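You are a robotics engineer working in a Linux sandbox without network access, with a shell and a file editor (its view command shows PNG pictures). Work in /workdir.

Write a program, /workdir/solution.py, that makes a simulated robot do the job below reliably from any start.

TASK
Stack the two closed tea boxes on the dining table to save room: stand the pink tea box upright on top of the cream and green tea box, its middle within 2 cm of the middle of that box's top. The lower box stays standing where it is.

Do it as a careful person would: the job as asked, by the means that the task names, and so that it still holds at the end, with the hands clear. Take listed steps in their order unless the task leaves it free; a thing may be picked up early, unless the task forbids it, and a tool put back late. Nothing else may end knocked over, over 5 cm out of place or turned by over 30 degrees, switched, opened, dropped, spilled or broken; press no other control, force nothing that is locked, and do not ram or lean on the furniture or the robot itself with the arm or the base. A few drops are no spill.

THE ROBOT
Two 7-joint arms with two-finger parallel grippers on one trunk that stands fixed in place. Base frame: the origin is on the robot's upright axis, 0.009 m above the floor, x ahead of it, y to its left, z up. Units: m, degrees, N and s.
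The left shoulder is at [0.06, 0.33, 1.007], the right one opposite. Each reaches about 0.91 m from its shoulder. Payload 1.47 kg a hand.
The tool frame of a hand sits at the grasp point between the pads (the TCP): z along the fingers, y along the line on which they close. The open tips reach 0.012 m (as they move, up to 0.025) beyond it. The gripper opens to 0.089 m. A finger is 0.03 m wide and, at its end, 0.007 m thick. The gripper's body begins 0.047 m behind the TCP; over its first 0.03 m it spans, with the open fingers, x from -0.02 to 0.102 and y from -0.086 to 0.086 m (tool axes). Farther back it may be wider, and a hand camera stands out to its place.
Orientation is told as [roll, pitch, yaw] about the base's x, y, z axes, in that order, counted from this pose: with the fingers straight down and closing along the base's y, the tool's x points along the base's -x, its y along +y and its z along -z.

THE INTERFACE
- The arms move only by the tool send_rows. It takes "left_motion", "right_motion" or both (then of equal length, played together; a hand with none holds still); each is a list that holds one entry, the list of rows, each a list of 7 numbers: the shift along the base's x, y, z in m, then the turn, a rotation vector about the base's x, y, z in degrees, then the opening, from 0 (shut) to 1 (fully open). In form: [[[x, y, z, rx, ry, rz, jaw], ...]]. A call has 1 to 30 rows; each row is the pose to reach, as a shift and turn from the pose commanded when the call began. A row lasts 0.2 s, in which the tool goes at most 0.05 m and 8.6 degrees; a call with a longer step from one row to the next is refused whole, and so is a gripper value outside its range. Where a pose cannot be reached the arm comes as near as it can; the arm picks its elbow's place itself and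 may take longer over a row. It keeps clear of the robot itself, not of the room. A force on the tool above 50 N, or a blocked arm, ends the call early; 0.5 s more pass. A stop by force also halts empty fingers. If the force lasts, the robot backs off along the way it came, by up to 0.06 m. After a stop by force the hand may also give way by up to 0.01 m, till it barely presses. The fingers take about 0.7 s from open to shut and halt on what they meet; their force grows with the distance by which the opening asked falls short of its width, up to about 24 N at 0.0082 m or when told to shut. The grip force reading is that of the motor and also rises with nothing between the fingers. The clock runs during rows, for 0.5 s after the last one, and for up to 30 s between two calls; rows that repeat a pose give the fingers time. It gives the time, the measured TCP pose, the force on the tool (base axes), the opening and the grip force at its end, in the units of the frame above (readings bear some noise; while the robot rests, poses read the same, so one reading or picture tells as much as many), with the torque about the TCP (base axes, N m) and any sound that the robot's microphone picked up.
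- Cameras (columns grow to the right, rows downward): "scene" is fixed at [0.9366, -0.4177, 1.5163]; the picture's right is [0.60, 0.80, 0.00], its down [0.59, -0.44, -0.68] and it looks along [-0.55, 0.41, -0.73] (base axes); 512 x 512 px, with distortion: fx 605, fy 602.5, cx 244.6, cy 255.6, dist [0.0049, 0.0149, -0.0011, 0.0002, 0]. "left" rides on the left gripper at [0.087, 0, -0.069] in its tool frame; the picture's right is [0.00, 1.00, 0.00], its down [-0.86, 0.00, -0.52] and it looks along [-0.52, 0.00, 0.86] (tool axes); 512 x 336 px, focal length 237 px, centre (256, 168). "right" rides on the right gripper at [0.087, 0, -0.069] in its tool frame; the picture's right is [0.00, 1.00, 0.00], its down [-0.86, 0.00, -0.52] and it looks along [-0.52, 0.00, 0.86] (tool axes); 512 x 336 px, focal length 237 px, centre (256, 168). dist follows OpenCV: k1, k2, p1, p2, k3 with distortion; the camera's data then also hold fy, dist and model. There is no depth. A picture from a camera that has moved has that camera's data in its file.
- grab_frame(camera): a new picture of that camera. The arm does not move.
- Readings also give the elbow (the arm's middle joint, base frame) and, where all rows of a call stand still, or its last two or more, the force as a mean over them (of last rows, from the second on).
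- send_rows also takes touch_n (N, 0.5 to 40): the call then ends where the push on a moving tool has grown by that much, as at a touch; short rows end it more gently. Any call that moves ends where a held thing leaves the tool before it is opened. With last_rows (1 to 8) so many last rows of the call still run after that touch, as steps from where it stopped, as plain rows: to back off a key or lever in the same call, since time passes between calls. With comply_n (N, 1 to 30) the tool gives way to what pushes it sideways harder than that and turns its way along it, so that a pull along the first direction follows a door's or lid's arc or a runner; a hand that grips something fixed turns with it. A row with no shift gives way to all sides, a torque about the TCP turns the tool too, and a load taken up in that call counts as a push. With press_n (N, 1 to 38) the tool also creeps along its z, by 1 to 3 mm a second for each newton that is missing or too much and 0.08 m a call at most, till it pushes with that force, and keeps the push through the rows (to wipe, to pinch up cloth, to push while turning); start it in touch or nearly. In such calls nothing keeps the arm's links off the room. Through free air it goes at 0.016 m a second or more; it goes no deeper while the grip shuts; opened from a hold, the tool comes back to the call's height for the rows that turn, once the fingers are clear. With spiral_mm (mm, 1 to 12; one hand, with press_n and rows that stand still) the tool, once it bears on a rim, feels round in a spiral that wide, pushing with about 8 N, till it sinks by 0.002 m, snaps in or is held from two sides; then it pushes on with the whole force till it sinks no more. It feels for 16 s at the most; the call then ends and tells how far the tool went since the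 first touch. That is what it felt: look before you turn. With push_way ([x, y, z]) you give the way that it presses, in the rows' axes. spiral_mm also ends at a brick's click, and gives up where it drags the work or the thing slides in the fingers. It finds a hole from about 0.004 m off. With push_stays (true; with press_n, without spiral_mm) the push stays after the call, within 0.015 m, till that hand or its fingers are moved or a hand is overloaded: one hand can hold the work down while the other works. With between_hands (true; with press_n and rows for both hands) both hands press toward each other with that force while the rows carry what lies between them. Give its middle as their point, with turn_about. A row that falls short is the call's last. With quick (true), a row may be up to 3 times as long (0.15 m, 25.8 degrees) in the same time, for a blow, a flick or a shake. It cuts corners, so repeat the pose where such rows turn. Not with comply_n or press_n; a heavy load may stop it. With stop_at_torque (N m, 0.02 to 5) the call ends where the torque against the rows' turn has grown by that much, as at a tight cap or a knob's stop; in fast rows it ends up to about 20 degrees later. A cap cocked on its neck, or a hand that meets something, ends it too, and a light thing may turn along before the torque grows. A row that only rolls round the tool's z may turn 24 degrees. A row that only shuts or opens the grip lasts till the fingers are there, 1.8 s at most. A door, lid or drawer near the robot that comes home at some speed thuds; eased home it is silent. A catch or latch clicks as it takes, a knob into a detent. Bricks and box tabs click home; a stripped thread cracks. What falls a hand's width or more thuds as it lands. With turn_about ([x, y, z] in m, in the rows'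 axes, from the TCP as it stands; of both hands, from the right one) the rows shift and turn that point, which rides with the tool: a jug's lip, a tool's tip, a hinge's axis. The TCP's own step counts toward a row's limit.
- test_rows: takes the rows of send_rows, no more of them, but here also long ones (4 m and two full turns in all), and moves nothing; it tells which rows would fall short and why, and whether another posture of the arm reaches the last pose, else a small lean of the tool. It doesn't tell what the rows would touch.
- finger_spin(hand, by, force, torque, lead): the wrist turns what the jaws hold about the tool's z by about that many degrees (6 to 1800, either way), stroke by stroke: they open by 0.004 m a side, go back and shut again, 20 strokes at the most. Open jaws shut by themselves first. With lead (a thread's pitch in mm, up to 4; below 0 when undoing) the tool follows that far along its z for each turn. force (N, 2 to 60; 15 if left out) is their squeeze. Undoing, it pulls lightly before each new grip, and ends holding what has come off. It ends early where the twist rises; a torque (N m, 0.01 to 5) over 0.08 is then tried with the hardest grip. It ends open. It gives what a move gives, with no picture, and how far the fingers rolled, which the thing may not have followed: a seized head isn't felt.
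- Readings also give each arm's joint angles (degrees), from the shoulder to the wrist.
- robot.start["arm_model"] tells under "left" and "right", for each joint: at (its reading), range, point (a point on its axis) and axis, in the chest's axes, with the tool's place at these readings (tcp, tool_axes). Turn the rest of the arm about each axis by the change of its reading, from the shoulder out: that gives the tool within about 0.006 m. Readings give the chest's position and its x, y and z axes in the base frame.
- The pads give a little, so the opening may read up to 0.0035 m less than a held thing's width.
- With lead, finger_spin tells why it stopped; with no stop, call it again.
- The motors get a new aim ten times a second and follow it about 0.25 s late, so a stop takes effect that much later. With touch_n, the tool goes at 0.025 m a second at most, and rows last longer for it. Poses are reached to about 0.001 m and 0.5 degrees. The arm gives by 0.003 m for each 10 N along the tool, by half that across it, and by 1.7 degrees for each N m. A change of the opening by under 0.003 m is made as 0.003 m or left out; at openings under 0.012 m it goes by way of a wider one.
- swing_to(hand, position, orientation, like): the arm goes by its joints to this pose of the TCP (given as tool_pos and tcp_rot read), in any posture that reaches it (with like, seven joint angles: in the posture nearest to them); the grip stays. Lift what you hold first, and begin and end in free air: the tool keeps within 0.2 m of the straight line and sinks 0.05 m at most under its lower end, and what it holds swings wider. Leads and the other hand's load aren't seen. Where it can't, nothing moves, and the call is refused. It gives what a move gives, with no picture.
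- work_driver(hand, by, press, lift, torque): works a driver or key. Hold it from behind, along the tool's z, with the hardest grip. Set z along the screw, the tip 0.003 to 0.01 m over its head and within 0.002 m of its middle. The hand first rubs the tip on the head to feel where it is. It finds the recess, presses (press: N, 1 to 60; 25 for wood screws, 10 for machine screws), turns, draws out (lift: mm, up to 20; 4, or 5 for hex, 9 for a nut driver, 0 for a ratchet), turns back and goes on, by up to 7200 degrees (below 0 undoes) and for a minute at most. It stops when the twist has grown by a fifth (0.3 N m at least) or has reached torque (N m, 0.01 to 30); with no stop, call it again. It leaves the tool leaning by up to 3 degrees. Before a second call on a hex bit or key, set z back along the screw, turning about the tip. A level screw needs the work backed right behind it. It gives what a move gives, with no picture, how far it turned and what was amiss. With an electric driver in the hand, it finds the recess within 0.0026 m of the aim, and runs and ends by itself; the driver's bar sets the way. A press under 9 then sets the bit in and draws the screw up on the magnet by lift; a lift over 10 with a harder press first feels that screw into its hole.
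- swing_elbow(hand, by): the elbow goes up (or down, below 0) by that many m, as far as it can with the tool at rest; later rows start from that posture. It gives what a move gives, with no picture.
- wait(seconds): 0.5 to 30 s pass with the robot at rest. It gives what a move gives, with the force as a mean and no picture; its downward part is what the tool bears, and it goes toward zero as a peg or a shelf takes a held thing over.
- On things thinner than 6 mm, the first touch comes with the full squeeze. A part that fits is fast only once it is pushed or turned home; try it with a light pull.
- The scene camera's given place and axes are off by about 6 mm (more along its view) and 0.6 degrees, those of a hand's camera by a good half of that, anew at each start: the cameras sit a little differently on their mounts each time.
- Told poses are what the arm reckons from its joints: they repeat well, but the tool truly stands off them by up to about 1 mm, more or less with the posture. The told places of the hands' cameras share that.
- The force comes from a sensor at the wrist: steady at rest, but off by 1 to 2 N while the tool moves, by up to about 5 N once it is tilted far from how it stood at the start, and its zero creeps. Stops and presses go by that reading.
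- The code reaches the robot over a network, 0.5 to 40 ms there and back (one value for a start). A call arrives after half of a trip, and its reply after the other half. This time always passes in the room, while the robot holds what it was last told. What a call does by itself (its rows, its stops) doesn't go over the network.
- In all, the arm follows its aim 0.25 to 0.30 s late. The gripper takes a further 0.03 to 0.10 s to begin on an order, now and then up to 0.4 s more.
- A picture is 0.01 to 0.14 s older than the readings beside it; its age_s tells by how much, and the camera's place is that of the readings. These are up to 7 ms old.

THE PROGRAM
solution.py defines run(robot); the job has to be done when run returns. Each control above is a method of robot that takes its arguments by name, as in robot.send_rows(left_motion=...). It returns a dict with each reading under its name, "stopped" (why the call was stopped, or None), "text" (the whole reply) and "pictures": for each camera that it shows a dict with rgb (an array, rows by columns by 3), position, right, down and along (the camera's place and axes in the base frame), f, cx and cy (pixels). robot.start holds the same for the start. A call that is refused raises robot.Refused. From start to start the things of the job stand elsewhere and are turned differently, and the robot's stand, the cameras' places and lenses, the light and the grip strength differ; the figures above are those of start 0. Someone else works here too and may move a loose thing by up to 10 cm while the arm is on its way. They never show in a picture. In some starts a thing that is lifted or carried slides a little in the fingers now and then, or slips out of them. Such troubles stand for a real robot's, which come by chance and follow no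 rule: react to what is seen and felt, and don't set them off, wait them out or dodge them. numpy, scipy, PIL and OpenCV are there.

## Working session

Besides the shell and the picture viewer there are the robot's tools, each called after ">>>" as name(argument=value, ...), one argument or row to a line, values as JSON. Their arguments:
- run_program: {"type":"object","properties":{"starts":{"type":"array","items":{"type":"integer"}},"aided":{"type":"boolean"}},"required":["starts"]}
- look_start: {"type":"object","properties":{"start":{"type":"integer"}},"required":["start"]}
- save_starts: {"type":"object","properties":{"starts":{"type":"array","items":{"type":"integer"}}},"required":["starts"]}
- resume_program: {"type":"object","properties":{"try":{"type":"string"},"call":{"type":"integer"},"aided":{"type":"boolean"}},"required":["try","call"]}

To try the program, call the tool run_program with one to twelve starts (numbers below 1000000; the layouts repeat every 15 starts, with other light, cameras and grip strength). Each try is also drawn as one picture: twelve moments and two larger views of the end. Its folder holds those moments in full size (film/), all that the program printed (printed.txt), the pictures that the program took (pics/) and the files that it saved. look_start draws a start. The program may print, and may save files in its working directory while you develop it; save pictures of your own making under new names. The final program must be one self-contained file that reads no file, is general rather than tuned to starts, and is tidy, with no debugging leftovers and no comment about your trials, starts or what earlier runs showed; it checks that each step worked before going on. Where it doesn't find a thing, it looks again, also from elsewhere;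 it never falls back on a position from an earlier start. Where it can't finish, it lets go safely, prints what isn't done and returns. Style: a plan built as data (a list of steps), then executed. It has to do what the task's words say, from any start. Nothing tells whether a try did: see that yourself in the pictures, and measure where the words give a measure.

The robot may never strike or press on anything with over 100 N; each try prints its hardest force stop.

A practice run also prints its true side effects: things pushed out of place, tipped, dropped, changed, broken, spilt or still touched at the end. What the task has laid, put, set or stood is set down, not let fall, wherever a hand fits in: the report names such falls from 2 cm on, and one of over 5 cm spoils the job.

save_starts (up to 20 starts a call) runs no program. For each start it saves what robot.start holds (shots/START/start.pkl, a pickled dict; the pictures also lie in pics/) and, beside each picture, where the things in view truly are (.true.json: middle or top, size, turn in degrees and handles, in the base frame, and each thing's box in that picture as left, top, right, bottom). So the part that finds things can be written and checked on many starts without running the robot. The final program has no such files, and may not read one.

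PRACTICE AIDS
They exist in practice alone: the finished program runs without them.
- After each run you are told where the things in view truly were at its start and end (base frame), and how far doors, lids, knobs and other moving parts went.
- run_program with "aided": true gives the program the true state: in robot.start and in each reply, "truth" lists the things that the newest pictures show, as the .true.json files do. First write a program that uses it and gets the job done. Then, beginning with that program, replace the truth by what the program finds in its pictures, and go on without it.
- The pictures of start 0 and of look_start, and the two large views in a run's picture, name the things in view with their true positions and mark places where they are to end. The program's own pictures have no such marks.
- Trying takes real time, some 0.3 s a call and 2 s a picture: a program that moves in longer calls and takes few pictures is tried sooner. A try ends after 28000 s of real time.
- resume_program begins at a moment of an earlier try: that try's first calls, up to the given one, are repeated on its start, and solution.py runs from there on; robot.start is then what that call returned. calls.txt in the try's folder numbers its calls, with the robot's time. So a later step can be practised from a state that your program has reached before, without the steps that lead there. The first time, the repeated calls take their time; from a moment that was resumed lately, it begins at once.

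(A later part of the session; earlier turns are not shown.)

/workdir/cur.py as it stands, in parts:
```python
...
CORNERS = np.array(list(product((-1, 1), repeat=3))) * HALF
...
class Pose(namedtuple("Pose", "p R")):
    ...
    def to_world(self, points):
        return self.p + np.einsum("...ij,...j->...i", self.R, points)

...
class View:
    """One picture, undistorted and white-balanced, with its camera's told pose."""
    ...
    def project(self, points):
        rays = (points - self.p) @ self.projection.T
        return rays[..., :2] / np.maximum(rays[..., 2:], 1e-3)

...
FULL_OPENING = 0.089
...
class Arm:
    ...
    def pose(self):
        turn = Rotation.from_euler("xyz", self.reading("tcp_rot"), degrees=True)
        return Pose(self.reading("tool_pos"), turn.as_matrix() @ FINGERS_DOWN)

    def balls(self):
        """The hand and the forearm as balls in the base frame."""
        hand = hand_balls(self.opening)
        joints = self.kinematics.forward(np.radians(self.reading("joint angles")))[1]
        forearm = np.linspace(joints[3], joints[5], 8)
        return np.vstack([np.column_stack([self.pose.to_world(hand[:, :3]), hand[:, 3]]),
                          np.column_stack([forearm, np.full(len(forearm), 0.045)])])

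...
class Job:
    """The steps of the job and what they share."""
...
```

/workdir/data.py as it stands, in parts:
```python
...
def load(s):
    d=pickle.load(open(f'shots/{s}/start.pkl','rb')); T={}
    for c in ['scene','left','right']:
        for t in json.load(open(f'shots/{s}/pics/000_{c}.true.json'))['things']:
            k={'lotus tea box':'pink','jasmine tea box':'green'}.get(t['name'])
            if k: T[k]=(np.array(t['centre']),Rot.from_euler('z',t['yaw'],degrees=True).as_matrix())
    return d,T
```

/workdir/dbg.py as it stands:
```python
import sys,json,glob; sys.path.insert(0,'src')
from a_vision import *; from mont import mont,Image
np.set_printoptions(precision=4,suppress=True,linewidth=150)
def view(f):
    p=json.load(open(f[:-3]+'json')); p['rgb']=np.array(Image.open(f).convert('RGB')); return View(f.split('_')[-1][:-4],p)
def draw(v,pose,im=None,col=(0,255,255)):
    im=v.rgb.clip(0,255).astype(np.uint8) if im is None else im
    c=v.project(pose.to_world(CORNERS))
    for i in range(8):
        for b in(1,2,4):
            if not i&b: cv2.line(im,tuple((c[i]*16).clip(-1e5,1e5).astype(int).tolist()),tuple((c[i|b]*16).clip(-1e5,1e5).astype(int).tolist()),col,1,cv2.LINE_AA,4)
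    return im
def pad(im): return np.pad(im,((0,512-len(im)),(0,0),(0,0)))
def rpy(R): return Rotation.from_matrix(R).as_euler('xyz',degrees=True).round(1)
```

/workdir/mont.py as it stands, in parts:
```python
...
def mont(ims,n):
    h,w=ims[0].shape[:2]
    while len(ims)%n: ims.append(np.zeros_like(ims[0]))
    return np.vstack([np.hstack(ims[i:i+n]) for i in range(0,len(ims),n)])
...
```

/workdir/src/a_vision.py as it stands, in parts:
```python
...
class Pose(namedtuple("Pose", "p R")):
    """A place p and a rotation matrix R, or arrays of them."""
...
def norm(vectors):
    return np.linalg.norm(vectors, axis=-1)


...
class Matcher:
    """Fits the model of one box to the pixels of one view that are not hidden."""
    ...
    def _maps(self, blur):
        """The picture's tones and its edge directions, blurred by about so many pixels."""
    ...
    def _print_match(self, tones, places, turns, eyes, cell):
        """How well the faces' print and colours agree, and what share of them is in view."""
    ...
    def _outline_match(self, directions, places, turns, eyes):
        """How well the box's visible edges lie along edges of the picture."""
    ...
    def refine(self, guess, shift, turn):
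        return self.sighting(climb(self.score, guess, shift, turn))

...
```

>>> run_program(
  starts=[15,16,18,19,21,22,24,25],
  aided=true,
)

```text
start 15: the program ran to its end; ended at 136 s after 105 calls; force stops 0; side effects: lotus box tipped; lotus box on the floor; lotus box was dropped, not set down; picture: runs/014_start15/film.png
truly, at the start (base frame, m): lotus tea box middle [0.618, -0.166, 0.792], turned 120.0 degrees; jasmine tea box middle [0.761, -0.08, 0.792], turned -96.0 degrees
truly, at the end (base frame, m): lotus tea box middle [0.748, -0.369, 0.024], turned 165.0 degrees; jasmine tea box middle [0.761, -0.08, 0.792], turned -96.0 degrees
Could not carry the pink box over its goal: the pink box is not in the fingers.
Could not look at both boxes from near by: a box is not where it was seen before.
Could not reach round the pink box: the hand was stopped on its way down.
Could not reach round the pink box: the hand was stopped on its way down.
Could not look at both boxes from near by: a box is not where it was seen before.
Could not choose hand, grasp and goal: no grasp within reach leads to the stack.
Could not choose where to drag the pink box: the pink box can't be dragged to a better place.
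Could not choose hand, grasp and goal: no grasp within reach leads to the stack.
Could not choose where to drag the pink box: the pink box can't be dragged to a better place.
Could not choose hand, grasp and goal: no grasp within reach leads to the stack.
Could not choose where to drag the pink box: the pink box can't be dragged to a better place.
Could not choose hand, grasp and goal: no grasp within reach leads to the stack.
Could not choose where to drag the pink box: the pink box can't be dragged to a better place.
Could not choose hand, grasp and goal: no grasp within reach leads to the stack.
Could not choose where to drag the pink box: the pink box can't be dragged to a better place.
Could not choose hand, grasp and goal: no grasp within reach leads to the stack.
Could not choose where to drag the pink box: the pink box can't be dragged to a better place.
Could not choose hand, grasp and goal: no grasp within reach leads to the stack.
Could not choose where to drag the pink box: the pink box can't be dragged to a better place.
Not done: the pink tea box does not stand on the middle of the cream and green one.

start 16: the program ran to its end; ended at 197 s after 180 calls; force stops 0; side effects: lotus box tipped; picture: runs/014_start16/film.png
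truly, at the start (base frame, m): lotus tea box middle [0.644, 0.012, 0.792], turned 102.0 degrees; jasmine tea box middle [0.799, 0.001, 0.792], turned 120.0 degrees
truly, at the end (base frame, m): lotus tea box middle [0.715, -0.037, 0.772], turned -125.0 degrees; jasmine tea box middle [0.799, 0.001, 0.792], turned 120.0 degrees; chilli salt jar lid middle [0.905, 0.016, 0.821], turned -135.0 degrees; tissue packet middle [0.799, -0.161, 0.757], turned -45.0 degrees; chilli salt jar middle [0.905, 0.016, 0.781], turned -135.0 degrees; celadon tea cup middle [0.947, -0.112, 0.76], turned -135.0 degrees; celadon tea cup middle [0.997, -0.062, 0.76], turned -135.0 degrees; celadon tea cup middle [0.997, -0.161, 0.76], turned -135.0 degrees; celadon tea cup middle [1.046, -0.112, 0.76], turned -135.0 degrees; toothpick box middle [0.949, -0.327, 0.772], turned -115.0 degrees
Could not carry the pink box over its goal: the pink box is not in the fingers.
Could not reach round the pink box: the pink box is not between the fingers.
Could not reach round the pink box: the pink box is not between the fingers.
Could not reach round the pink box: the pink box is not between the fingers.
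Could not reach round the pink box: the pink box is not between the fingers.
Could not reach round the pink box: the pink box is not between the fingers.
Could not reach round the pink box: the pink box is not between the fingers.
Could not reach round the pink box: the pink box is not between the fingers.
Could not reach round the pink box: the pink box is not between the fingers.
Could not reach round the pink box: the pink box is not between the fingers.
Could not reach round the pink box: the pink box is not between the fingers.
Could not reach round the pink box: the pink box is not between the fingers.
Not done: the pink tea box does not stand on the middle of the cream and green one.

start 18: the program ran to its end; ended at 312 s after 258 calls; force stops 0; side effects: lotus box tipped; lotus box on the floor; lotus box was dropped, not set down; picture: runs/014_start18/film.png
truly, at the start (base frame, m): lotus tea box middle [0.666, 0.102, 0.802], turned 170.0 degrees; jasmine tea box middle [0.806, 0.152, 0.802], turned -52.0 degrees
truly, at the end (base frame, m): jasmine tea box middle [0.806, 0.152, 0.802], turned -52.0 degrees
Could not carry the pink box over its goal: the pink box is not in the fingers.
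Could not reach round the pink box: the hand was stopped on its way down.
Could not reach round the pink box: the hand was stopped on its way down.
Could not reach round the pink box: the pink box is not between the fingers.
Could not reach round the pink box: the pink box is not between the fingers.
Could not reach round the pink box: the pink box is not between the fingers.
Could not reach round the pink box: the pink box is not between the fingers.
Could not reach round the pink box: the pink box is not between the fingers.
Could not reach round the pink box: the pink box is not between the fingers.
Could not reach round the pink box: the pink box is not between the fingers.
Could not reach round the pink box: the pink box is not between the fingers.
Could not reach round the pink box: the pink box is not between the fingers.
Not done: the pink tea box does not stand on the middle of the cream and green one.

start 19: the program ran to its end; ended at 73 s after 78 calls; force stops 0; side effects: none; picture: runs/014_start19/film.png
truly, at the start (base frame, m): lotus tea box middle [0.804, -0.166, 0.79], turned -138.0 degrees; jasmine tea box middle [0.628, -0.149, 0.79], turned -178.0 degrees
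truly, at the end (base frame, m): lotus tea box middle [0.625, -0.15, 0.9], turned -3.0 degrees; jasmine tea box middle [0.625, -0.15, 0.79], turned 177.0 degrees; tissue packet middle [0.818, -0.289, 0.755], turned -49.0 degrees; chilli salt jar lid middle [0.934, -0.118, 0.819], turned -139.0 degrees; chilli salt jar middle [0.934, -0.118, 0.779], turned -139.0 degrees
Could not carry the pink box over its goal: the pink box is not in the fingers.
Could not choose hand, grasp and goal: no grasp within reach leads to the stack.
Could not look at both boxes from near by: a box is not where it was seen before.
Could not look at both boxes from near by: a box is not where it was seen before.
Done: the pink box stands on the green one, 1 mm from the middle of its top.

start 21: the program ran to its end; ended at 63 s after 64 calls; force stops 0; side effects: none; picture: runs/014_start21/film.png
truly, at the start (base frame, m): lotus tea box middle [0.572, -0.068, 0.802], turned -107.0 degrees; jasmine tea box middle [0.722, -0.133, 0.802], turned -41.0 degrees
truly, at the end (base frame, m): lotus tea box middle [0.725, -0.134, 0.912], turned -40.0 degrees; jasmine tea box middle [0.725, -0.136, 0.802], turned -45.0 degrees; chilli salt jar lid middle [0.95, -0.084, 0.83], turned -137.0 degrees; tissue packet middle [0.837, -0.257, 0.767], turned -47.0 degrees; chilli salt jar middle [0.95, -0.084, 0.791], turned -137.0 degrees; celadon tea cup middle [0.987, -0.213, 0.769], turned -137.0 degrees; celadon tea cup middle [1.039, -0.166, 0.769], turned -137.0 degrees
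Could not carry the pink box over its goal: the pink box is not in the fingers.
Done: the pink box stands on the green one, 2 mm from the middle of its top.

start 22: the program ran to its end; ended at 62 s after 62 calls; force stops 0; side effects: none; picture: runs/014_start22/film.png
truly, at the start (base frame, m): lotus tea box middle [0.564, 0.417, 0.786], turned -108.0 degrees; jasmine tea box middle [0.501, 0.716, 0.786], turned 174.0 degrees
truly, at the end (base frame, m): lotus tea box middle [0.502, 0.719, 0.896], turned 171.0 degrees; jasmine tea box middle [0.501, 0.716, 0.786], turned 174.0 degrees; chilli salt jar lid middle [0.599, 0.687, 0.814], turned -85.0 degrees; chilli salt jar middle [0.599, 0.687, 0.775], turned -85.0 degrees; wiping cloth middle [0.422, 0.901, 0.734], its own corners [[0.297, 0.971, 0.734], [0.349, 0.782, 0.734], [0.541, 0.833, 0.734], [0.489, 1.023, 0.734]], 100% lying open; celadon tea cup middle [0.717, 0.707, 0.753], turned -85.0 degrees; celadon tea cup middle [0.723, 0.638, 0.753], turned -85.0 degrees; banana middle [0.666, 0.93, 0.749]; tissue packet middle [0.666, 0.492, 0.751], turned 5.0 degrees; celadon tea cup middle [0.787, 0.713, 0.753], turned -85.0 degrees; celadon tea cup middle [0.793, 0.644, 0.753], turned -85.0 degrees
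Could not carry the pink box over its goal: the pink box is not in the fingers.
Done: the pink box stands on the green one, 1 mm from the middle of its top.

start 24: the program ran to its end; ended at 50 s after 59 calls; force stops 0; side effects: lotus box tipped; lotus box was dropped, not set down; picture: runs/014_start24/film.png
truly, at the start (base frame, m): lotus tea box middle [0.827, -0.041, 0.79], turned 7.0 degrees; jasmine tea box middle [0.766, -0.151, 0.79], turned -24.0 degrees
truly, at the end (base frame, m): lotus tea box middle [0.901, -0.099, 0.762], turned 36.0 degrees; jasmine tea box middle [0.766, -0.151, 0.79], turned -24.0 degrees; chilli salt jar lid middle [0.953, -0.058, 0.818], turned -136.0 degrees; chilli salt jar middle [0.953, -0.058, 0.779], turned -136.0 degrees; tissue packet middle [0.843, -0.233, 0.755], turned -46.0 degrees; celadon tea cup middle [0.992, -0.186, 0.757], turned -136.0 degrees; celadon tea cup middle [1.043, -0.138, 0.757], turned -136.0 degrees
Could not carry the pink box over its goal: the pink box is not in the fingers.
Could not choose hand, grasp and goal: no grasp within reach leads to the stack.
Could not choose where to drag the pink box: the pink box can't be dragged to a better place.
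Could not choose hand, grasp and goal: no grasp within reach leads to the stack.
Could not choose where to drag the pink box: the pink box can't be dragged to a better place.
Could not choose hand, grasp and goal: no grasp within reach leads to the stack.
Could not choose where to drag the pink box: the pink box can't be dragged to a better place.
Could not choose hand, grasp and goal: no grasp within reach leads to the stack.
Could not choose where to drag the pink box: the pink box can't be dragged to a better place.
Could not choose hand, grasp and goal: no grasp within reach leads to the stack.
Could not choose where to drag the pink box: the pink box can't be dragged to a better place.
Could not choose hand, grasp and goal: no grasp within reach leads to the stack.
Could not choose where to drag the pink box: the pink box can't be dragged to a better place.
Could not choose hand, grasp and goal: no grasp within reach leads to the stack.
Could not choose where to drag the pink box: the pink box can't be dragged to a better place.
Could not choose hand, grasp and goal: no grasp within reach leads to the stack.
Could not choose where to drag the pink box: the pink box can't be dragged to a better place.
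Could not choose hand, grasp and goal: no grasp within reach leads to the stack.
Could not choose where to drag the pink box: the pink box can't be dragged to a better place.
Could not choose hand, grasp and goal: no grasp within reach leads to the stack.
Could not choose where to drag the pink box: the pink box can't be dragged to a better place.
Could not choose hand, grasp and goal: no grasp within reach leads to the stack.
Could not choose where to drag the pink box: the pink box can't be dragged to a better place.
Not done: the pink tea box does not stand on the middle of the cream and green one.

start 25: the program ran to its end; ended at 155 s after 180 calls; force stops 0; side effects: lotus box tipped; lotus box was dropped, not set down; picture: runs/014_start25/film.png
truly, at the start (base frame, m): lotus tea box middle [0.561, 0.007, 0.79], turned -87.0 degrees; jasmine tea box middle [0.685, 0.052, 0.79], turned -103.0 degrees
truly, at the end (base frame, m): lotus tea box middle [0.612, -0.076, 0.762], turned -174.0 degrees; jasmine tea box middle [0.685, 0.052, 0.79], turned -103.0 degrees; tissue packet middle [0.776, -0.181, 0.755], turned -42.0 degrees; chilli salt jar lid middle [0.874, 0.0, 0.818], turned -132.0 degrees; chilli salt jar middle [0.874, 0.0, 0.779], turned -132.0 degrees; celadon tea cup middle [0.922, -0.125, 0.757], turned -132.0 degrees; toothpick box middle [0.915, -0.267, 0.77], turned -112.0 degrees; celadon tea cup middle [0.974, -0.172, 0.757], turned -132.0 degrees; celadon tea cup middle [1.021, -0.12, 0.757], turned -132.0 degrees
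Could not carry the pink box over its goal: the pink box is not in the fingers.
Could not reach round the pink box: the pink box is not between the fingers.
Could not reach round the pink box: the pink box is not between the fingers.
Could not reach round the pink box: the pink box is not between the fingers.
Could not reach round the pink box: the pink box is not between the fingers.
Could not reach round the pink box: the pink box is not between the fingers.
Could not reach round the pink box: the pink box is not between the fingers.
Could not reach round the pink box: the pink box is not between the fingers.
Could not reach round the pink box: the pink box is not between the fingers.
Could not reach round the pink box: the pink box is not between the fingers.
Could not reach round the pink box: the pink box is not between the fingers.
Could not reach round the pink box: the pink box is not between the fingers.
Not done: the pink tea box does not stand on the middle of the cream and green one.
```

```bash
cd /workdir && cat > lg.sh <<'E'
# usage: lg.sh dir nlines
sed -n '/INJECTED/,$p' runs/$1/log.txt | grep -v "saw green\|post the free\|let go safely" | sed -E 's/ cpu=[0-9.]+//; s/ w 0.088.*//; s/ +/ /g; s/(find both tea boxes|look at both boxes from near by|choose hand, grasp and goal) (ok=[A-Za-z]*).*/\1 \2/' | cut -c1-170 | head -$2
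E
for s in 16 25; do echo == $s; sh lg.sh 014_start$s 16; done; echo == 15; sh lg.sh 014_start15 50;  echo == 18; sh lg.sh 014_start18 34
```

```text
== 16
INJECTED DROP
[27.9] carry the pink box over its goal ok=False left [0.6155 0.0073 0.939 ] rpy [-106.6 -28.9 -101.2] w 0.0483 0.1 [-0.4, 0.0, 0.2]
Could not carry the pink box over its goal: the pink box is not in the fingers.
 saw pink [ 0.7147 -0.0364 0.7722] rpy [141. -90. 0.] l0.91 r0.79 s0.88 ERR [-0.3 0.6 0.2] tilt 90 yaw -125.0
[31.5] find both tea boxes ok=True
[31.5] choose hand, grasp and goal ok=True
 grasp 0.055 lean 100 goal [0.7999 0.001 0.9022] rpy [ 0. 0. 119.8] True pinch z -0.03
[39.0] hover over the pink box ok=True left [ 0.6874 -0.0141 0.9442] rpy [179.9 -10.1 -39. ]
 saw pink [ 0.715 -0.0367 0.7725] rpy [141.1 -90. 0. ] s0.88 l1.00 r0.80 ERR [-0. 0.3 0.5] tilt 90 yaw -125.0
[39.0] look at both boxes from near by ok=True
 saw pink [ 0.7411 -0.0688 0.8076] rpy [ 0. 0. 140.3] r0.53 l1.20 ERR [ 26.1 -31.8 35.6] tilt 90 yaw -125.0
[45.8] reach round the pink box ok=False left [ 0.6926 -0.018 0.7819] rpy [179.9 -10. -39. ]
Could not reach round the pink box: the pink box is not between the fingers.
 saw pink [ 0.715 -0.0364 0.7728] rpy [141.1 -90. 0. ] l0.99 r0.79 s0.88 ERR [0. 0.6 0.8] tilt 90 yaw -125.0
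[50.1] find both tea boxes ok=True
[50.1] choose hand, grasp and goal ok=True
== 25
INJECTED DROP
[27.0] carry the pink box over its goal ok=False right [ 0.5119 -0.0119 0.9326] rpy [ 87.5 -63.7 150.3] w 0.0484 0.0 [-0.1, -0.1, 0.1]
Could not carry the pink box over its goal: the pink box is not in the fingers.
 saw pink [ 0.6124 -0.075 0.7598] rpy [ -90. -0. -173.8] s0.91 l0.70 ERR [ 0.4 1. -2.2] tilt 90 yaw -174.0
[30.4] find both tea boxes ok=True
[30.4] choose hand, grasp and goal ok=True
 grasp 0.07 lean 70 goal [0.6853 0.0533 0.8979] rpy [ 0. 0. -102.8] True pinch z 0.031
[38.3] hover over the pink box ok=True right [ 0.6173 -0.1164 0.9403] rpy [-179.8 20. -83.7]
 saw pink [ 0.6117 -0.0748 0.7604] rpy [ -90. -0. -173.7] s0.90 l0.71 r0.94 ERR [-0.3 1.2 -1.6] tilt 90 yaw -174.0
[38.3] look at both boxes from near by ok=True
 saw pink [ 0.612 -0.0748 0.7559] rpy [ -80.2 0.4 -174.1] s0.74 l0.61 r0.85 ERR [-0. 1.2 -6.1] tilt 90 yaw -174.0
[45.0] reach round the pink box ok=False right [ 0.6155 -0.1058 0.7687] rpy [179.8 20.1 -83.8]
Could not reach round the pink box: the pink box is not between the fingers.
 saw pink [ 0.612 -0.0745 0.7565] rpy [ -90. -0. -173.8] s0.90 l0.71 r0.94 ERR [-0. 1.5 -5.5] tilt 90 yaw -174.0
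[47.2] find both tea boxes ok=True
[47.2] choose hand, grasp and goal ok=True
== 15
INJECTED DROP
[30.1] carry the pink box over its goal ok=False right [ 0.6246 -0.1664 0.9454] rpy [-125.2 -42.4 -125. ] w 0.0479 0.1 [0.1, 0.3, 0.7]
Could not carry the pink box over its goal: the pink box is not in the fingers.
 saw pink [0.436 0.149 0.7614] rpy [180. -0. -50.3] l0.65 ERR [-312. 518. 737.4] tilt 90 yaw 165.0
[33.8] find both tea boxes ok=True
[33.8] choose hand, grasp and goal ok=True
 grasp 0.055 lean -120 goal [0.436 0.149 0.769] rpy [150. -90. 0.] False pinch z -0.032
[45.9] hover over the pink box ok=True right [0.4579 0.1227 0.9398] rpy [179.9 -59.8 129.7]
 saw pink [0.5011 0.1639 0.8012] rpy [ 93.7 69.1 -49.1] l0.68 ERR [-246.9 532.9 777.2] tilt 90 yaw 165.0
[50.3] look at both boxes from near by ok=False
Could not look at both boxes from near by: a box is not where it was seen before.
 saw pink [0.5006 0.1645 0.8022] rpy [ 93. 68.8 -50. ] l0.67 ERR [-247.4 533.5 778.2] tilt 90 yaw 165.0
[50.3] find both tea boxes ok=True
[50.3] choose hand, grasp and goal ok=True
 grasp 0.055 lean 60 goal [ 0.763 -0.0822 0.899 ] rpy [ 0. 0. -51.1] True pinch z 0.032
[65.2] hover over the pink box ok=True left [0.4545 0.1451 0.9603] rpy [-155.8 28.9 -130.9]
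 saw pink [0.5009 0.1662 0.8029] rpy [ 92.3 68.2 -50.8] l0.68 ERR [-247.1 535.2 778.9] tilt 90 yaw 165.0
[74.6] look at both boxes from near by ok=True
 ! 78.0 [0.4367 0.186 0.9614] [ 0.3 0.4 -1.5] ["left hand out of reach, approached as far as the arm can: row 12 (row 12: the arm would meet the robot's body; short by 0.
[78.0] reach round the pink box ok=False left [0.4367 0.186 0.9614] rpy [-161.1 30.1 -151.5]
Could not reach round the pink box: the hand was stopped on its way down.
 saw pink [0.5007 0.1673 0.8035] rpy [ 92.6 68.1 -50.5] l0.68 ERR [-247.3 536.3 779.5] tilt 90 yaw 165.0
[84.8] find both tea boxes ok=True
[84.8] choose hand, grasp and goal ok=True
 grasp 0.055 lean 80 goal [ 0.7624 -0.0818 0.9001] rpy [ 0. 0. -66.2] True pinch z 0.03
[94.4] hover over the pink box ok=True left [0.4635 0.1574 0.9615] rpy [-157.8 10.1 -139.1]
 saw pink [0.5007 0.1679 0.8039] rpy [ 92.1 67.9 -51.2] l0.68 ERR [-247.3 536.9 779.9] tilt 90 yaw 165.0
[104.1] look at both boxes from near by ok=True
 ! 108.1 [0.4544 0.1753 0.9288] [ 0.4 0.1 -1.1] ['left hand out of reach, approached as far as the arm can: row 14 (row 14: joint 7 at its end (1 is at the shoulder); sho
[108.1] reach round the pink box ok=False left [0.4544 0.1753 0.9288] rpy [-158.8 12.4 -147.9]
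Could not reach round the pink box: the hand was stopped on its way down.
 saw pink [0.5007 0.1684 0.8041] rpy [ 92.1 67.9 -51.1] l0.68 ERR [-247.3 537.4 780.1] tilt 90 yaw 165.0
[115.0] find both tea boxes ok=True
[115.0] choose hand, grasp and goal ok=True
 grasp 0.055 lean 70 goal [ 0.7625 -0.0816 0.9002] rpy [ 0. 0. -36.3] True pinch z 0.031
[126.4] hover over the pink box ok=True right [0.4591 0.1547 0.9626] rpy [-156.5 19.4 -135.2]
 saw pink [0.4992 0.27 0.7427] rpy [ 66.6 2.5 -140.9] l0.70 ERR [-248.8 639. 718.7] tilt 90 yaw 165.0
[126.4] look at both boxes from near by ok=False
Could not look at both boxes from near by: a box is not where it was seen before.
 saw pink [0.499 0.27 0.7427] rpy [ 66.5 2.7 -141.1] l0.71 ERR [-249. 639. 718.7] tilt 90 yaw 165.0
[126.4] find both tea boxes ok=True
[126.4] choose hand, grasp and goal ok=False
Could not choose hand, grasp and goal: no grasp within reach leads to the stack.
[126.4] choose where to drag the pink box ok=False right [0.4591 0.1547 0.9626] rpy [-156.5 19.4 -135.2]
Could not choose where to drag the pink box: the pink box can't be dragged to a better place.
 saw pink [0.4989 0.2701 0.7426] rpy [ 66.4 2.6 -141.1] l0.70 ERR [-249.1 639.1 718.6] tilt 90 yaw 165.0
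[126.4] find both tea boxes ok=True
[126.4] choose hand, grasp and goal ok=False
Could not choose hand, grasp and goal: no grasp within reach leads to the stack.
[126.4] choose where to drag the pink box ok=False right [0.4591 0.1547 0.9626] rpy [-156.5 19.4 -135.2]
== 18
INJECTED DROP
[28.4] carry the pink box over its goal ok=False left [0.6727 0.1788 0.9547] rpy [116.6 -28.4 -11.3] w 0.0477 0.1 [1.7, 0.2, 1.0]
Could not carry the pink box over its goal: the pink box is not in the fingers.
 saw pink [0.491 0.2168 0.8107] rpy [ 80.6 63. -53.5] l0.74 ERR [-487. -156.2 768.7] tilt 90 yaw 79.0
[38.9] find both tea boxes ok=True
[38.9] choose hand, grasp and goal ok=True
 grasp 0.055 lean 60 goal [0.8062 0.1525 0.9123] rpy [ 0. 0. -51.7] True pinch z 0.032
[48.3] hover over the pink box ok=True left [0.4482 0.1959 0.9762] rpy [-151. 22.5 -121.1]
 saw pink [0.4909 0.2169 0.8124] rpy [ 81. 62.9 -53.3] l0.73 ERR [-487.1 -156.1 770.4] tilt 90 yaw 79.0
[57.6] look at both boxes from near by ok=True
 ! 60.7 [0.4275 0.2298 0.9857] [-0.1 -0.8 1.4] ["left hand out of reach, approached as far as the arm can: row 11 (row 11: the arm would meet the robot's body; short by 0
[60.7] reach round the pink box ok=False left [0.4275 0.2298 0.9857] rpy [-159.1 25.2 -146.3]
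Could not reach round the pink box: the hand was stopped on its way down.
 saw pink [0.4907 0.2171 0.8134] rpy [ 81.1 62.8 -53.2] l0.74 ERR [-487.3 -155.9 771.4] tilt 90 yaw 79.0
[66.5] find both tea boxes ok=True
[66.5] choose hand, grasp and goal ok=True
 grasp 0.055 lean 40 goal [0.8064 0.152 0.912 ] rpy [ 0. 0. -51.7] True pinch z 0.035
[71.6] hover over the pink box ok=True left [0.4427 0.1852 0.9787] rpy [-144.3 39.7 -108.9]
 saw pink [0.4906 0.2172 0.8136] rpy [ 81. 62.8 -53.2] l0.74 ERR [-487.4 -155.8 771.6] tilt 90 yaw 79.0
[79.1] look at both boxes from near by ok=True
 ! 82.0 [0.4176 0.2321 1.0054] [ 0.1 -1. 2.3] ["left hand out of reach, approached as far as the arm can: row 11 (row 11: the arm would meet the robot's body; short by 0.
[82.0] reach round the pink box ok=False left [0.4176 0.2321 1.0054] rpy [-162.5 38.8 -148.4]
Could not reach round the pink box: the hand was stopped on its way down.
 saw pink [0.4906 0.2173 0.814 ] rpy [ 81. 62.8 -53.2] l0.74 ERR [-487.4 -155.7 772. ] tilt 90 yaw 79.0
[87.5] find both tea boxes ok=True
[87.5] choose hand, grasp and goal ok=True
 grasp 0.055 lean -70 goal [0.8066 0.1519 0.9118] rpy [ 0. 0. -51.8] True pinch z 0.031
[90.5] hover over the pink box ok=True left [0.4511 0.2017 0.9791] rpy [152.5 -13.8 53.9]
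 saw pink [0.4904 0.2175 0.8145] rpy [ 81.1 62.8 -53.2] l0.74 ERR [-487.6 -155.5 772.5] tilt 90 yaw 79.0
[95.6] look at both boxes from near by ok=True
[103.5] reach round the pink box ok=False left [0.4664 0.1986 0.8249] rpy [152.1 -13.7 54. ]
Could not reach round the pink box: the pink box is not between the fingers.
 saw pink [0.4901 0.2176 0.8148] rpy [ 81. 62.8 -53.3] l0.74 ERR [-487.9 -155.4 772.8] tilt 90 yaw 79.0
[113.6] find both tea boxes ok=True
```

```bash
cd /workdir && grep -n "grab\|swing" runs/014_start18/calls.txt | sed -n 14,34p | tr '\n' ';'; echo;  grep -n "grab\|swing" runs/014_start15/calls.txt | sed -n 14,34p | tr '\n' ';'; grep -h "saw green" runs/014_start21/log.txt runs/014_start19/log.txt | sed -E 's/.*(ERR.*)/\1/' | tr '\n' ';'
```

```text
20:20 22.6 s grab_frame;27:27 31.9 s grab_frame;28:28 31.9 s grab_frame;29:29 31.9 s grab_frame;30:30 38.9 s swing_to;31:31 38.9 s grab_frame;32:32 38.9 s grab_frame;33:33 38.9 s grab_frame;34:34 48.3 s swing_to;36:36 48.4 s grab_frame;37:37 48.4 s grab_frame;38:38 48.4 s grab_frame;39:39 57.6 s swing_to;40:40 57.6 s grab_frame;41:41 57.6 s grab_frame;42:42 57.6 s grab_frame;44:44 60.7 s grab_frame;45:45 60.7 s grab_frame;46:46 60.8 s grab_frame;47:47 66.5 s swing_to;48:48 66.5 s grab_frame;
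20:20 24.6 s grab_frame;27:27 33.8 s grab_frame;28:28 33.9 s grab_frame;29:29 33.9 s grab_frame;30:30 39.9 s swing_to;31:31 45.9 s swing_to;33:33 46.0 s grab_frame;34:34 46.0 s grab_frame;35:35 46.0 s grab_frame;36:36 50.3 s swing_to;37:37 50.3 s grab_frame;38:38 50.4 s grab_frame;39:39 50.4 s grab_frame;40:40 52.2 s grab_frame;41:41 52.3 s grab_frame;42:42 52.3 s grab_frame;43:43 60.4 s swing_to;44:44 65.2 s swing_to;46:46 65.2 s grab_frame;47:47 65.3 s grab_frame;48:48 65.3 s grab_frame;ERR [-0.1  1.3 -0.9] tilt 0 yaw -41.0;ERR [ 0.5 -1.   1.3] tilt 0 yaw -41.0;ERR [ 0.9 -0.5  1.3] tilt 0 yaw -41.0;ERR [-1.8  2.3  1.1] tilt 0 yaw -45.0;ERR [-1.5  0.7  1.9] tilt 0 yaw -45.0;ERR [-1.1  0.7  2. ] tilt 0 yaw -45.0;ERR [-1.   0.6  1.8] tilt 0 yaw -45.0;ERR [-1.   0.5  1.8] tilt 0 yaw -45.0;ERR [-1.   0.4  1.7] tilt 0 yaw -45.0;ERR [ 4.  -2.5 -6.1] tilt 0 yaw -178.0;ERR [-0.1 -4.3 -4.5] tilt 0 yaw -178.0;ERR [-0.6 -1.7 -3.5] tilt 0 yaw -178.0;ERR [ 2.7 -0.7 -3.8] tilt 0 yaw 177.0;ERR [ 1.4 -0.5 -3.4] tilt 0 yaw 177.0;ERR [ 0.9  0.  -3.8] tilt 0 yaw 177.0;ERR [ 0.6  0.9 -3.6] tilt 0 yaw 177.0;ERR [ 0.4  0.8 -3.1] tilt 0 yaw 177.0;ERR [ 0.4  1.  -2.8] tilt 0 yaw 177.0;ERR [ 0.1  1.4 -2.8] tilt 0 yaw 177.0;ERR [ 0.1  1.4 -2.8] tilt 0 yaw 177.0;ERR [ 0.1  1.4 -2.9] tilt 0 yaw 177.0;ERR [-1.   1.4 -2.9] tilt 0 yaw 177.0;
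```

```bash
cd /workdir && cat > t10.py <<'E'
from dbg import *
out=[]
def P(p,r): return Pose(np.array(p),Rotation.from_euler('xyz',r,degrees=True).as_matrix())
def parts(m,pose):
    v=m.view; P,R=pose.p[None],pose.R[None]
    tones,dirs=m._maps(0.00035*3*v.f/norm(pose.p-v.p)); eyes=np.einsum("nij,ni->nj",R,v.p-P)
    return m._print_match(tones,P,R,eyes,3),m._outline_match(dirs,P,R,eyes)
for f,g in (('014_start18/pics/032_left',P([0.491,0.2168,0.8107],[80.6,63,-53.5])),('014_start15/pics/028_left',P([0.436,0.149,0.7614],[180,0,-50.3])),('014_start15/pics/038_left',P([0.5011,0.1639,0.8012],[93.7,69.1,-49.1])),('014_start24/pics/027_scene',P([.901,-.099,.762],[90,0,36]))):
    v=view('runs/'+f+'.png'); m=Matcher(v,'pink',v.fingers.copy())
    s=m.refine(g,np.eye(3)*.003,np.eye(3)*.01); print(f,s.score,s.pose.p,rpy(s.pose.R),parts(m,s.pose))
    out.append(pad(draw(v,s.pose)))
Image.fromarray(mont(out,2)).save('v.png')
E
python3 t10.py
```

```text
Traceback (most recent call last):
  File "/workdir/t10.py", line 9, in <module>
    v=view('runs/'+f+'.png'); m=Matcher(v,'pink',v.fingers.copy())
  File "/workdir/dbg.py", line 5, in view
    p=json.load(open(f[:-3]+'json')); p['rgb']=np.array(Image.open(f).convert('RGB')); return View(f.split('_')[-1][:-4],p)
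                ~~~~^^^^^^^^^^^^^^^
FileNotFoundError: [Errno 2] No such file or directory: 'runs/014_start18/pics/032_left.json'
```

View /workdir/v.png

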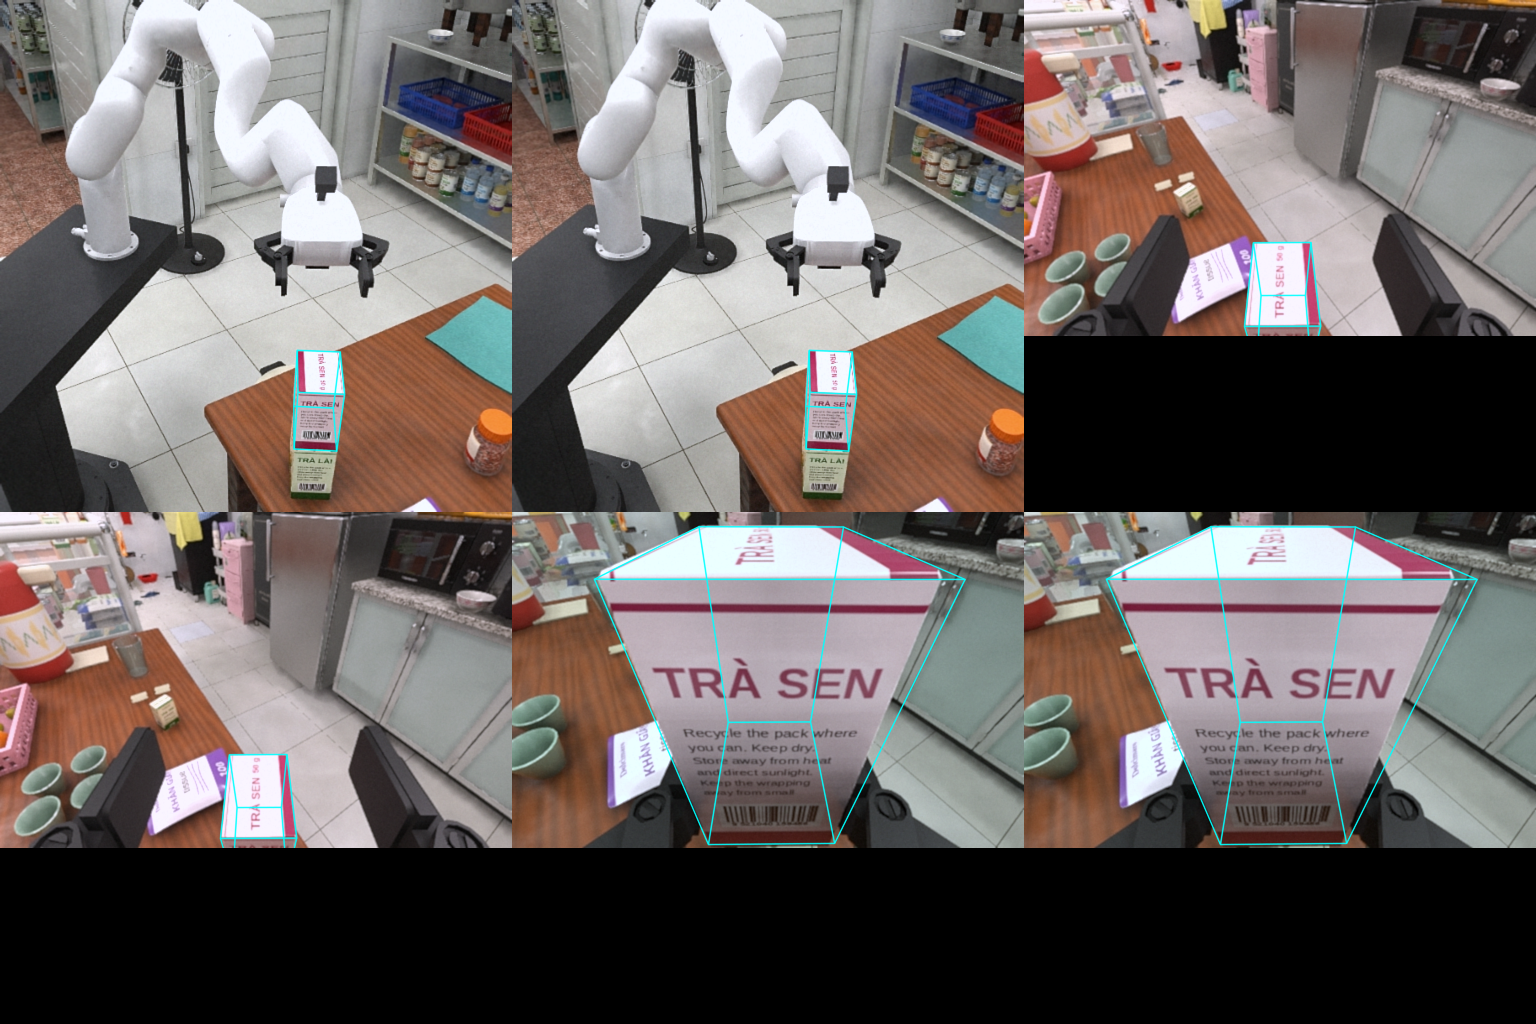

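```bash
cd /workdir && cat > rec.py <<'E'
import pickle,sys,warnings; warnings.filterwarnings('ignore','Gimbal')
from cur import *; from mont import mont,Image
np.set_printoptions(precision=3,suppress=True,linewidth=150)
def P(p,r): return Pose(np.array(p),Rotation.from_euler('xyz',r,degrees=True).as_matrix())
def rpy(R): return Rotation.from_matrix(R).as_euler('xyz',degrees=True).round(1)
def looks(run):
    """list of (views, balls, truth, readings)"""
    start,log=pickle.load(open(f'runs/{run}/rec.pkl','rb'))
    class R: pass
    R.start=start; j=Job(R); rd=j.arms[0].readings; out=[]; vs=[]; T={}
    for n,k,o in log:
        if isinstance(o,str): continue
        if n in('send_rows','swing_to','wait'): rd.update(o)
        if n=='send_rows':
            for a in j.arms:
                if a.side+'_motion' in k: a.opening=k[a.side+'_motion'][0][-1][6]*FULL_OPENING
        if n=='grab_frame':
            vs.append((k['camera'],o['pictures'][k['camera']]))
            for t in o.get('truth') or []:
                if t['name'] in('lotus tea box','jasmine tea box'): T['pink' if t['name'][0]=='l' else 'green']=t
            if len(vs)==3: out.append((vs,np.vstack([a.balls() for a in j.arms]),T,dict(rd))); vs=[]; T={}
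    return j,out
def views(l): return [View(*v) for v in l[0]]
def draw(v,pose,im=None,col=(0,255,255)):
    im=v.rgb.clip(0,255).astype(np.uint8) if im is None else im
    c=v.project(pose.to_world(CORNERS))
    for i in range(8):
        for b in(1,2,4):
            if not i&b: cv2.line(im,tuple((c[i]*16).clip(-1e5,1e5).astype(int).tolist()),tuple((c[i|b]*16).clip(-1e5,1e5).astype(int).tolist()),col,1,cv2.LINE_AA,4)
    return im
def pad(im): return np.pad(im,((0,512-len(im)),(0,0),(0,0)))
def parts(m,pose):
    v=m.view; P,R=pose.p[None],pose.R[None]
    tones,dirs=m._maps(0.00035*3*v.f/norm(pose.p-v.p)); eyes=np.einsum("nij,ni->nj",R,v.p-P)
    return m._print_match(tones,P,R,eyes,3),m._outline_match(dirs,P,R,eyes)
E
cat > t10.py <<'E'
from rec import *
out=[]
for run,i,c,g in (('014_start18',5,1,P([0.491,0.2168,0.8107],[80.6,63,-53.5])),('014_start15',4,1,P([0.436,0.149,0.7614],[180,0,-50.3])),('014_start24',4,0,P([.901,-.099,.762],[90,0,36])),('014_start16',6,1,P([.715,-.037,.772],[141,-90,0]))):
    j,L=looks(run); v=views(L[i])[c]; m=Matcher(v,'pink',v.fingers.copy())
    s=m.refine(g,np.eye(3)*.003,np.eye(3)*.01); print(run,s.score,s.pose.p,rpy(s.pose.R),parts(m,s.pose))
    out.append(draw(v,s.pose)[-336:])
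Image.fromarray(mont(out,2)).save('v.png')
E
python3 t10.py
```

```text
014_start18 0.7359695565181179 [0.492 0.216 0.814] [ 80.8  62.8 -53.3] ((array([0.478]), array([1.])), array([0.469]))
014_start15 0.6455521416277525 [0.434 0.15  0.763] [179.7  -0.4 -50.2] ((array([0.382]), array([0.755])), array([0.479]))
014_start24 0.9536688451153137 [ 0.89  -0.102  0.772] [90.   0.2 36.6] ((array([0.568]), array([0.718])), array([0.701]))
014_start16 0.5603453857617514 [ 0.713 -0.038  0.775] [ 58.6 -89.8  82.5] ((array([0.175]), array([0.832])), array([0.701]))
```

View /workdir/v.png

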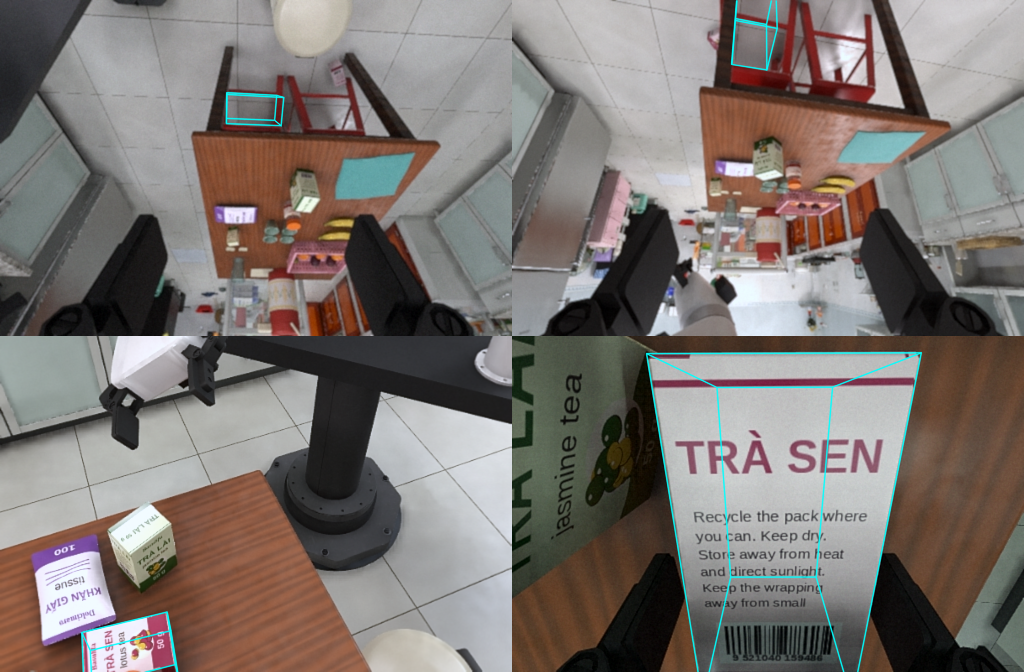

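```bash
cd /workdir && cat > t11.py <<'E'
from rec import *
for run in ('014_start16','014_start25','010_start8','014_start22'):
    j,L=looks(run)
    for c in range(3):
        o=[]
        for l in L[:9]:
            some=np.array(l[0][c][1]['rgb'],np.float32)[::3,::3].reshape(-1,3); peak=some.max(1)
            g=some[(np.ptp(some,axis=1)<.25*peak)&(peak>90)&(peak<250)]; w=np.median(g,0); o.append(f"{w[0]/w[1]:.2f},{w[2]/w[1]:.2f}({len(g)/len(some):.1f})")
        print(run,c,*o)
E
python3 t11.py
```

```text
014_start16 0 1.01,0.96(0.6) 1.01,0.96(0.5) 1.01,0.96(0.6) 1.01,0.96(0.5) 1.01,0.96(0.6) 1.01,0.96(0.6) 1.01,0.96(0.6) 1.01,0.96(0.6) 1.01,0.96(0.6)
014_start16 1 0.94,1.00(0.7) 0.94,0.97(0.4) 0.95,0.96(0.4) 0.94,0.98(0.6) 0.93,0.99(0.5) 0.95,1.01(0.4) 1.05,1.07(0.4) 0.94,1.01(0.4) 0.95,1.01(0.4)
014_start16 2 0.96,0.96(0.7) 0.94,0.97(0.5) 0.95,0.97(0.5) 0.95,0.97(0.5) 0.95,0.98(0.5) 0.94,0.97(0.5) 0.95,0.97(0.5) 0.94,0.97(0.5) 0.94,0.97(0.5)
014_start25 0 1.02,0.99(0.5) 1.02,1.00(0.6) 1.01,0.99(0.6) 1.02,1.00(0.6) 1.01,0.99(0.6) 1.02,1.00(0.5) 1.02,1.00(0.5) 1.02,1.00(0.5) 1.02,1.00(0.5)
014_start25 1 0.97,0.98(0.7) 0.98,0.97(0.6) 0.97,0.98(0.6) 0.98,0.98(0.6) 0.98,0.98(0.6) 0.97,0.97(0.6) 0.96,0.97(0.6) 0.97,0.97(0.6) 0.98,0.97(0.6)
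014_start25 2 0.96,0.99(0.6) 0.97,0.99(0.4) 0.98,0.98(0.5) 0.97,0.99(0.5) 0.94,1.01(0.6) 0.97,1.02(0.3) 1.09,1.02(0.2) 0.97,1.01(0.3) 0.97,1.01(0.3)
010_start8 0 1.03,0.95(0.6) 1.03,0.95(0.7) 1.03,0.96(0.7) 1.03,0.95(0.7) 1.02,0.95(0.6) 1.02,0.95(0.6) 1.03,0.95(0.6)
010_start8 1 1.02,0.94(0.6) 1.02,0.94(0.5) 1.03,0.94(0.4) 1.02,0.94(0.4) 1.05,0.95(0.3) 1.05,0.94(0.3) 1.02,0.94(0.3)
010_start8 2 1.07,0.92(0.6) 1.04,0.93(0.5) 1.04,0.93(0.5) 1.04,0.93(0.5) 1.04,0.93(0.5) 1.04,0.93(0.5) 1.04,0.93(0.5)
014_start22 0 1.02,1.00(0.6) 1.01,1.00(0.6) 1.02,1.00(0.6) 1.02,1.00(0.6) 1.01,1.00(0.6) 1.02,1.00(0.6) 1.01,0.99(0.6) 1.01,1.00(0.6) 1.02,1.00(0.6)
014_start22 1 1.03,0.94(0.5) 1.02,0.94(0.3) 1.04,0.97(0.3) 1.02,0.96(0.3) 1.02,0.95(0.3) 1.03,0.95(0.3) 1.12,1.02(0.2) 1.04,0.96(0.3) 1.05,0.95(0.2)
014_start22 2 1.01,0.95(0.7) 1.02,0.97(0.6) 1.02,0.97(0.6) 1.01,0.97(0.6) 1.03,0.97(0.6) 1.02,0.97(0.6) 1.02,0.97(0.6) 1.02,0.97(0.6) 1.02,0.96(0.6)
```

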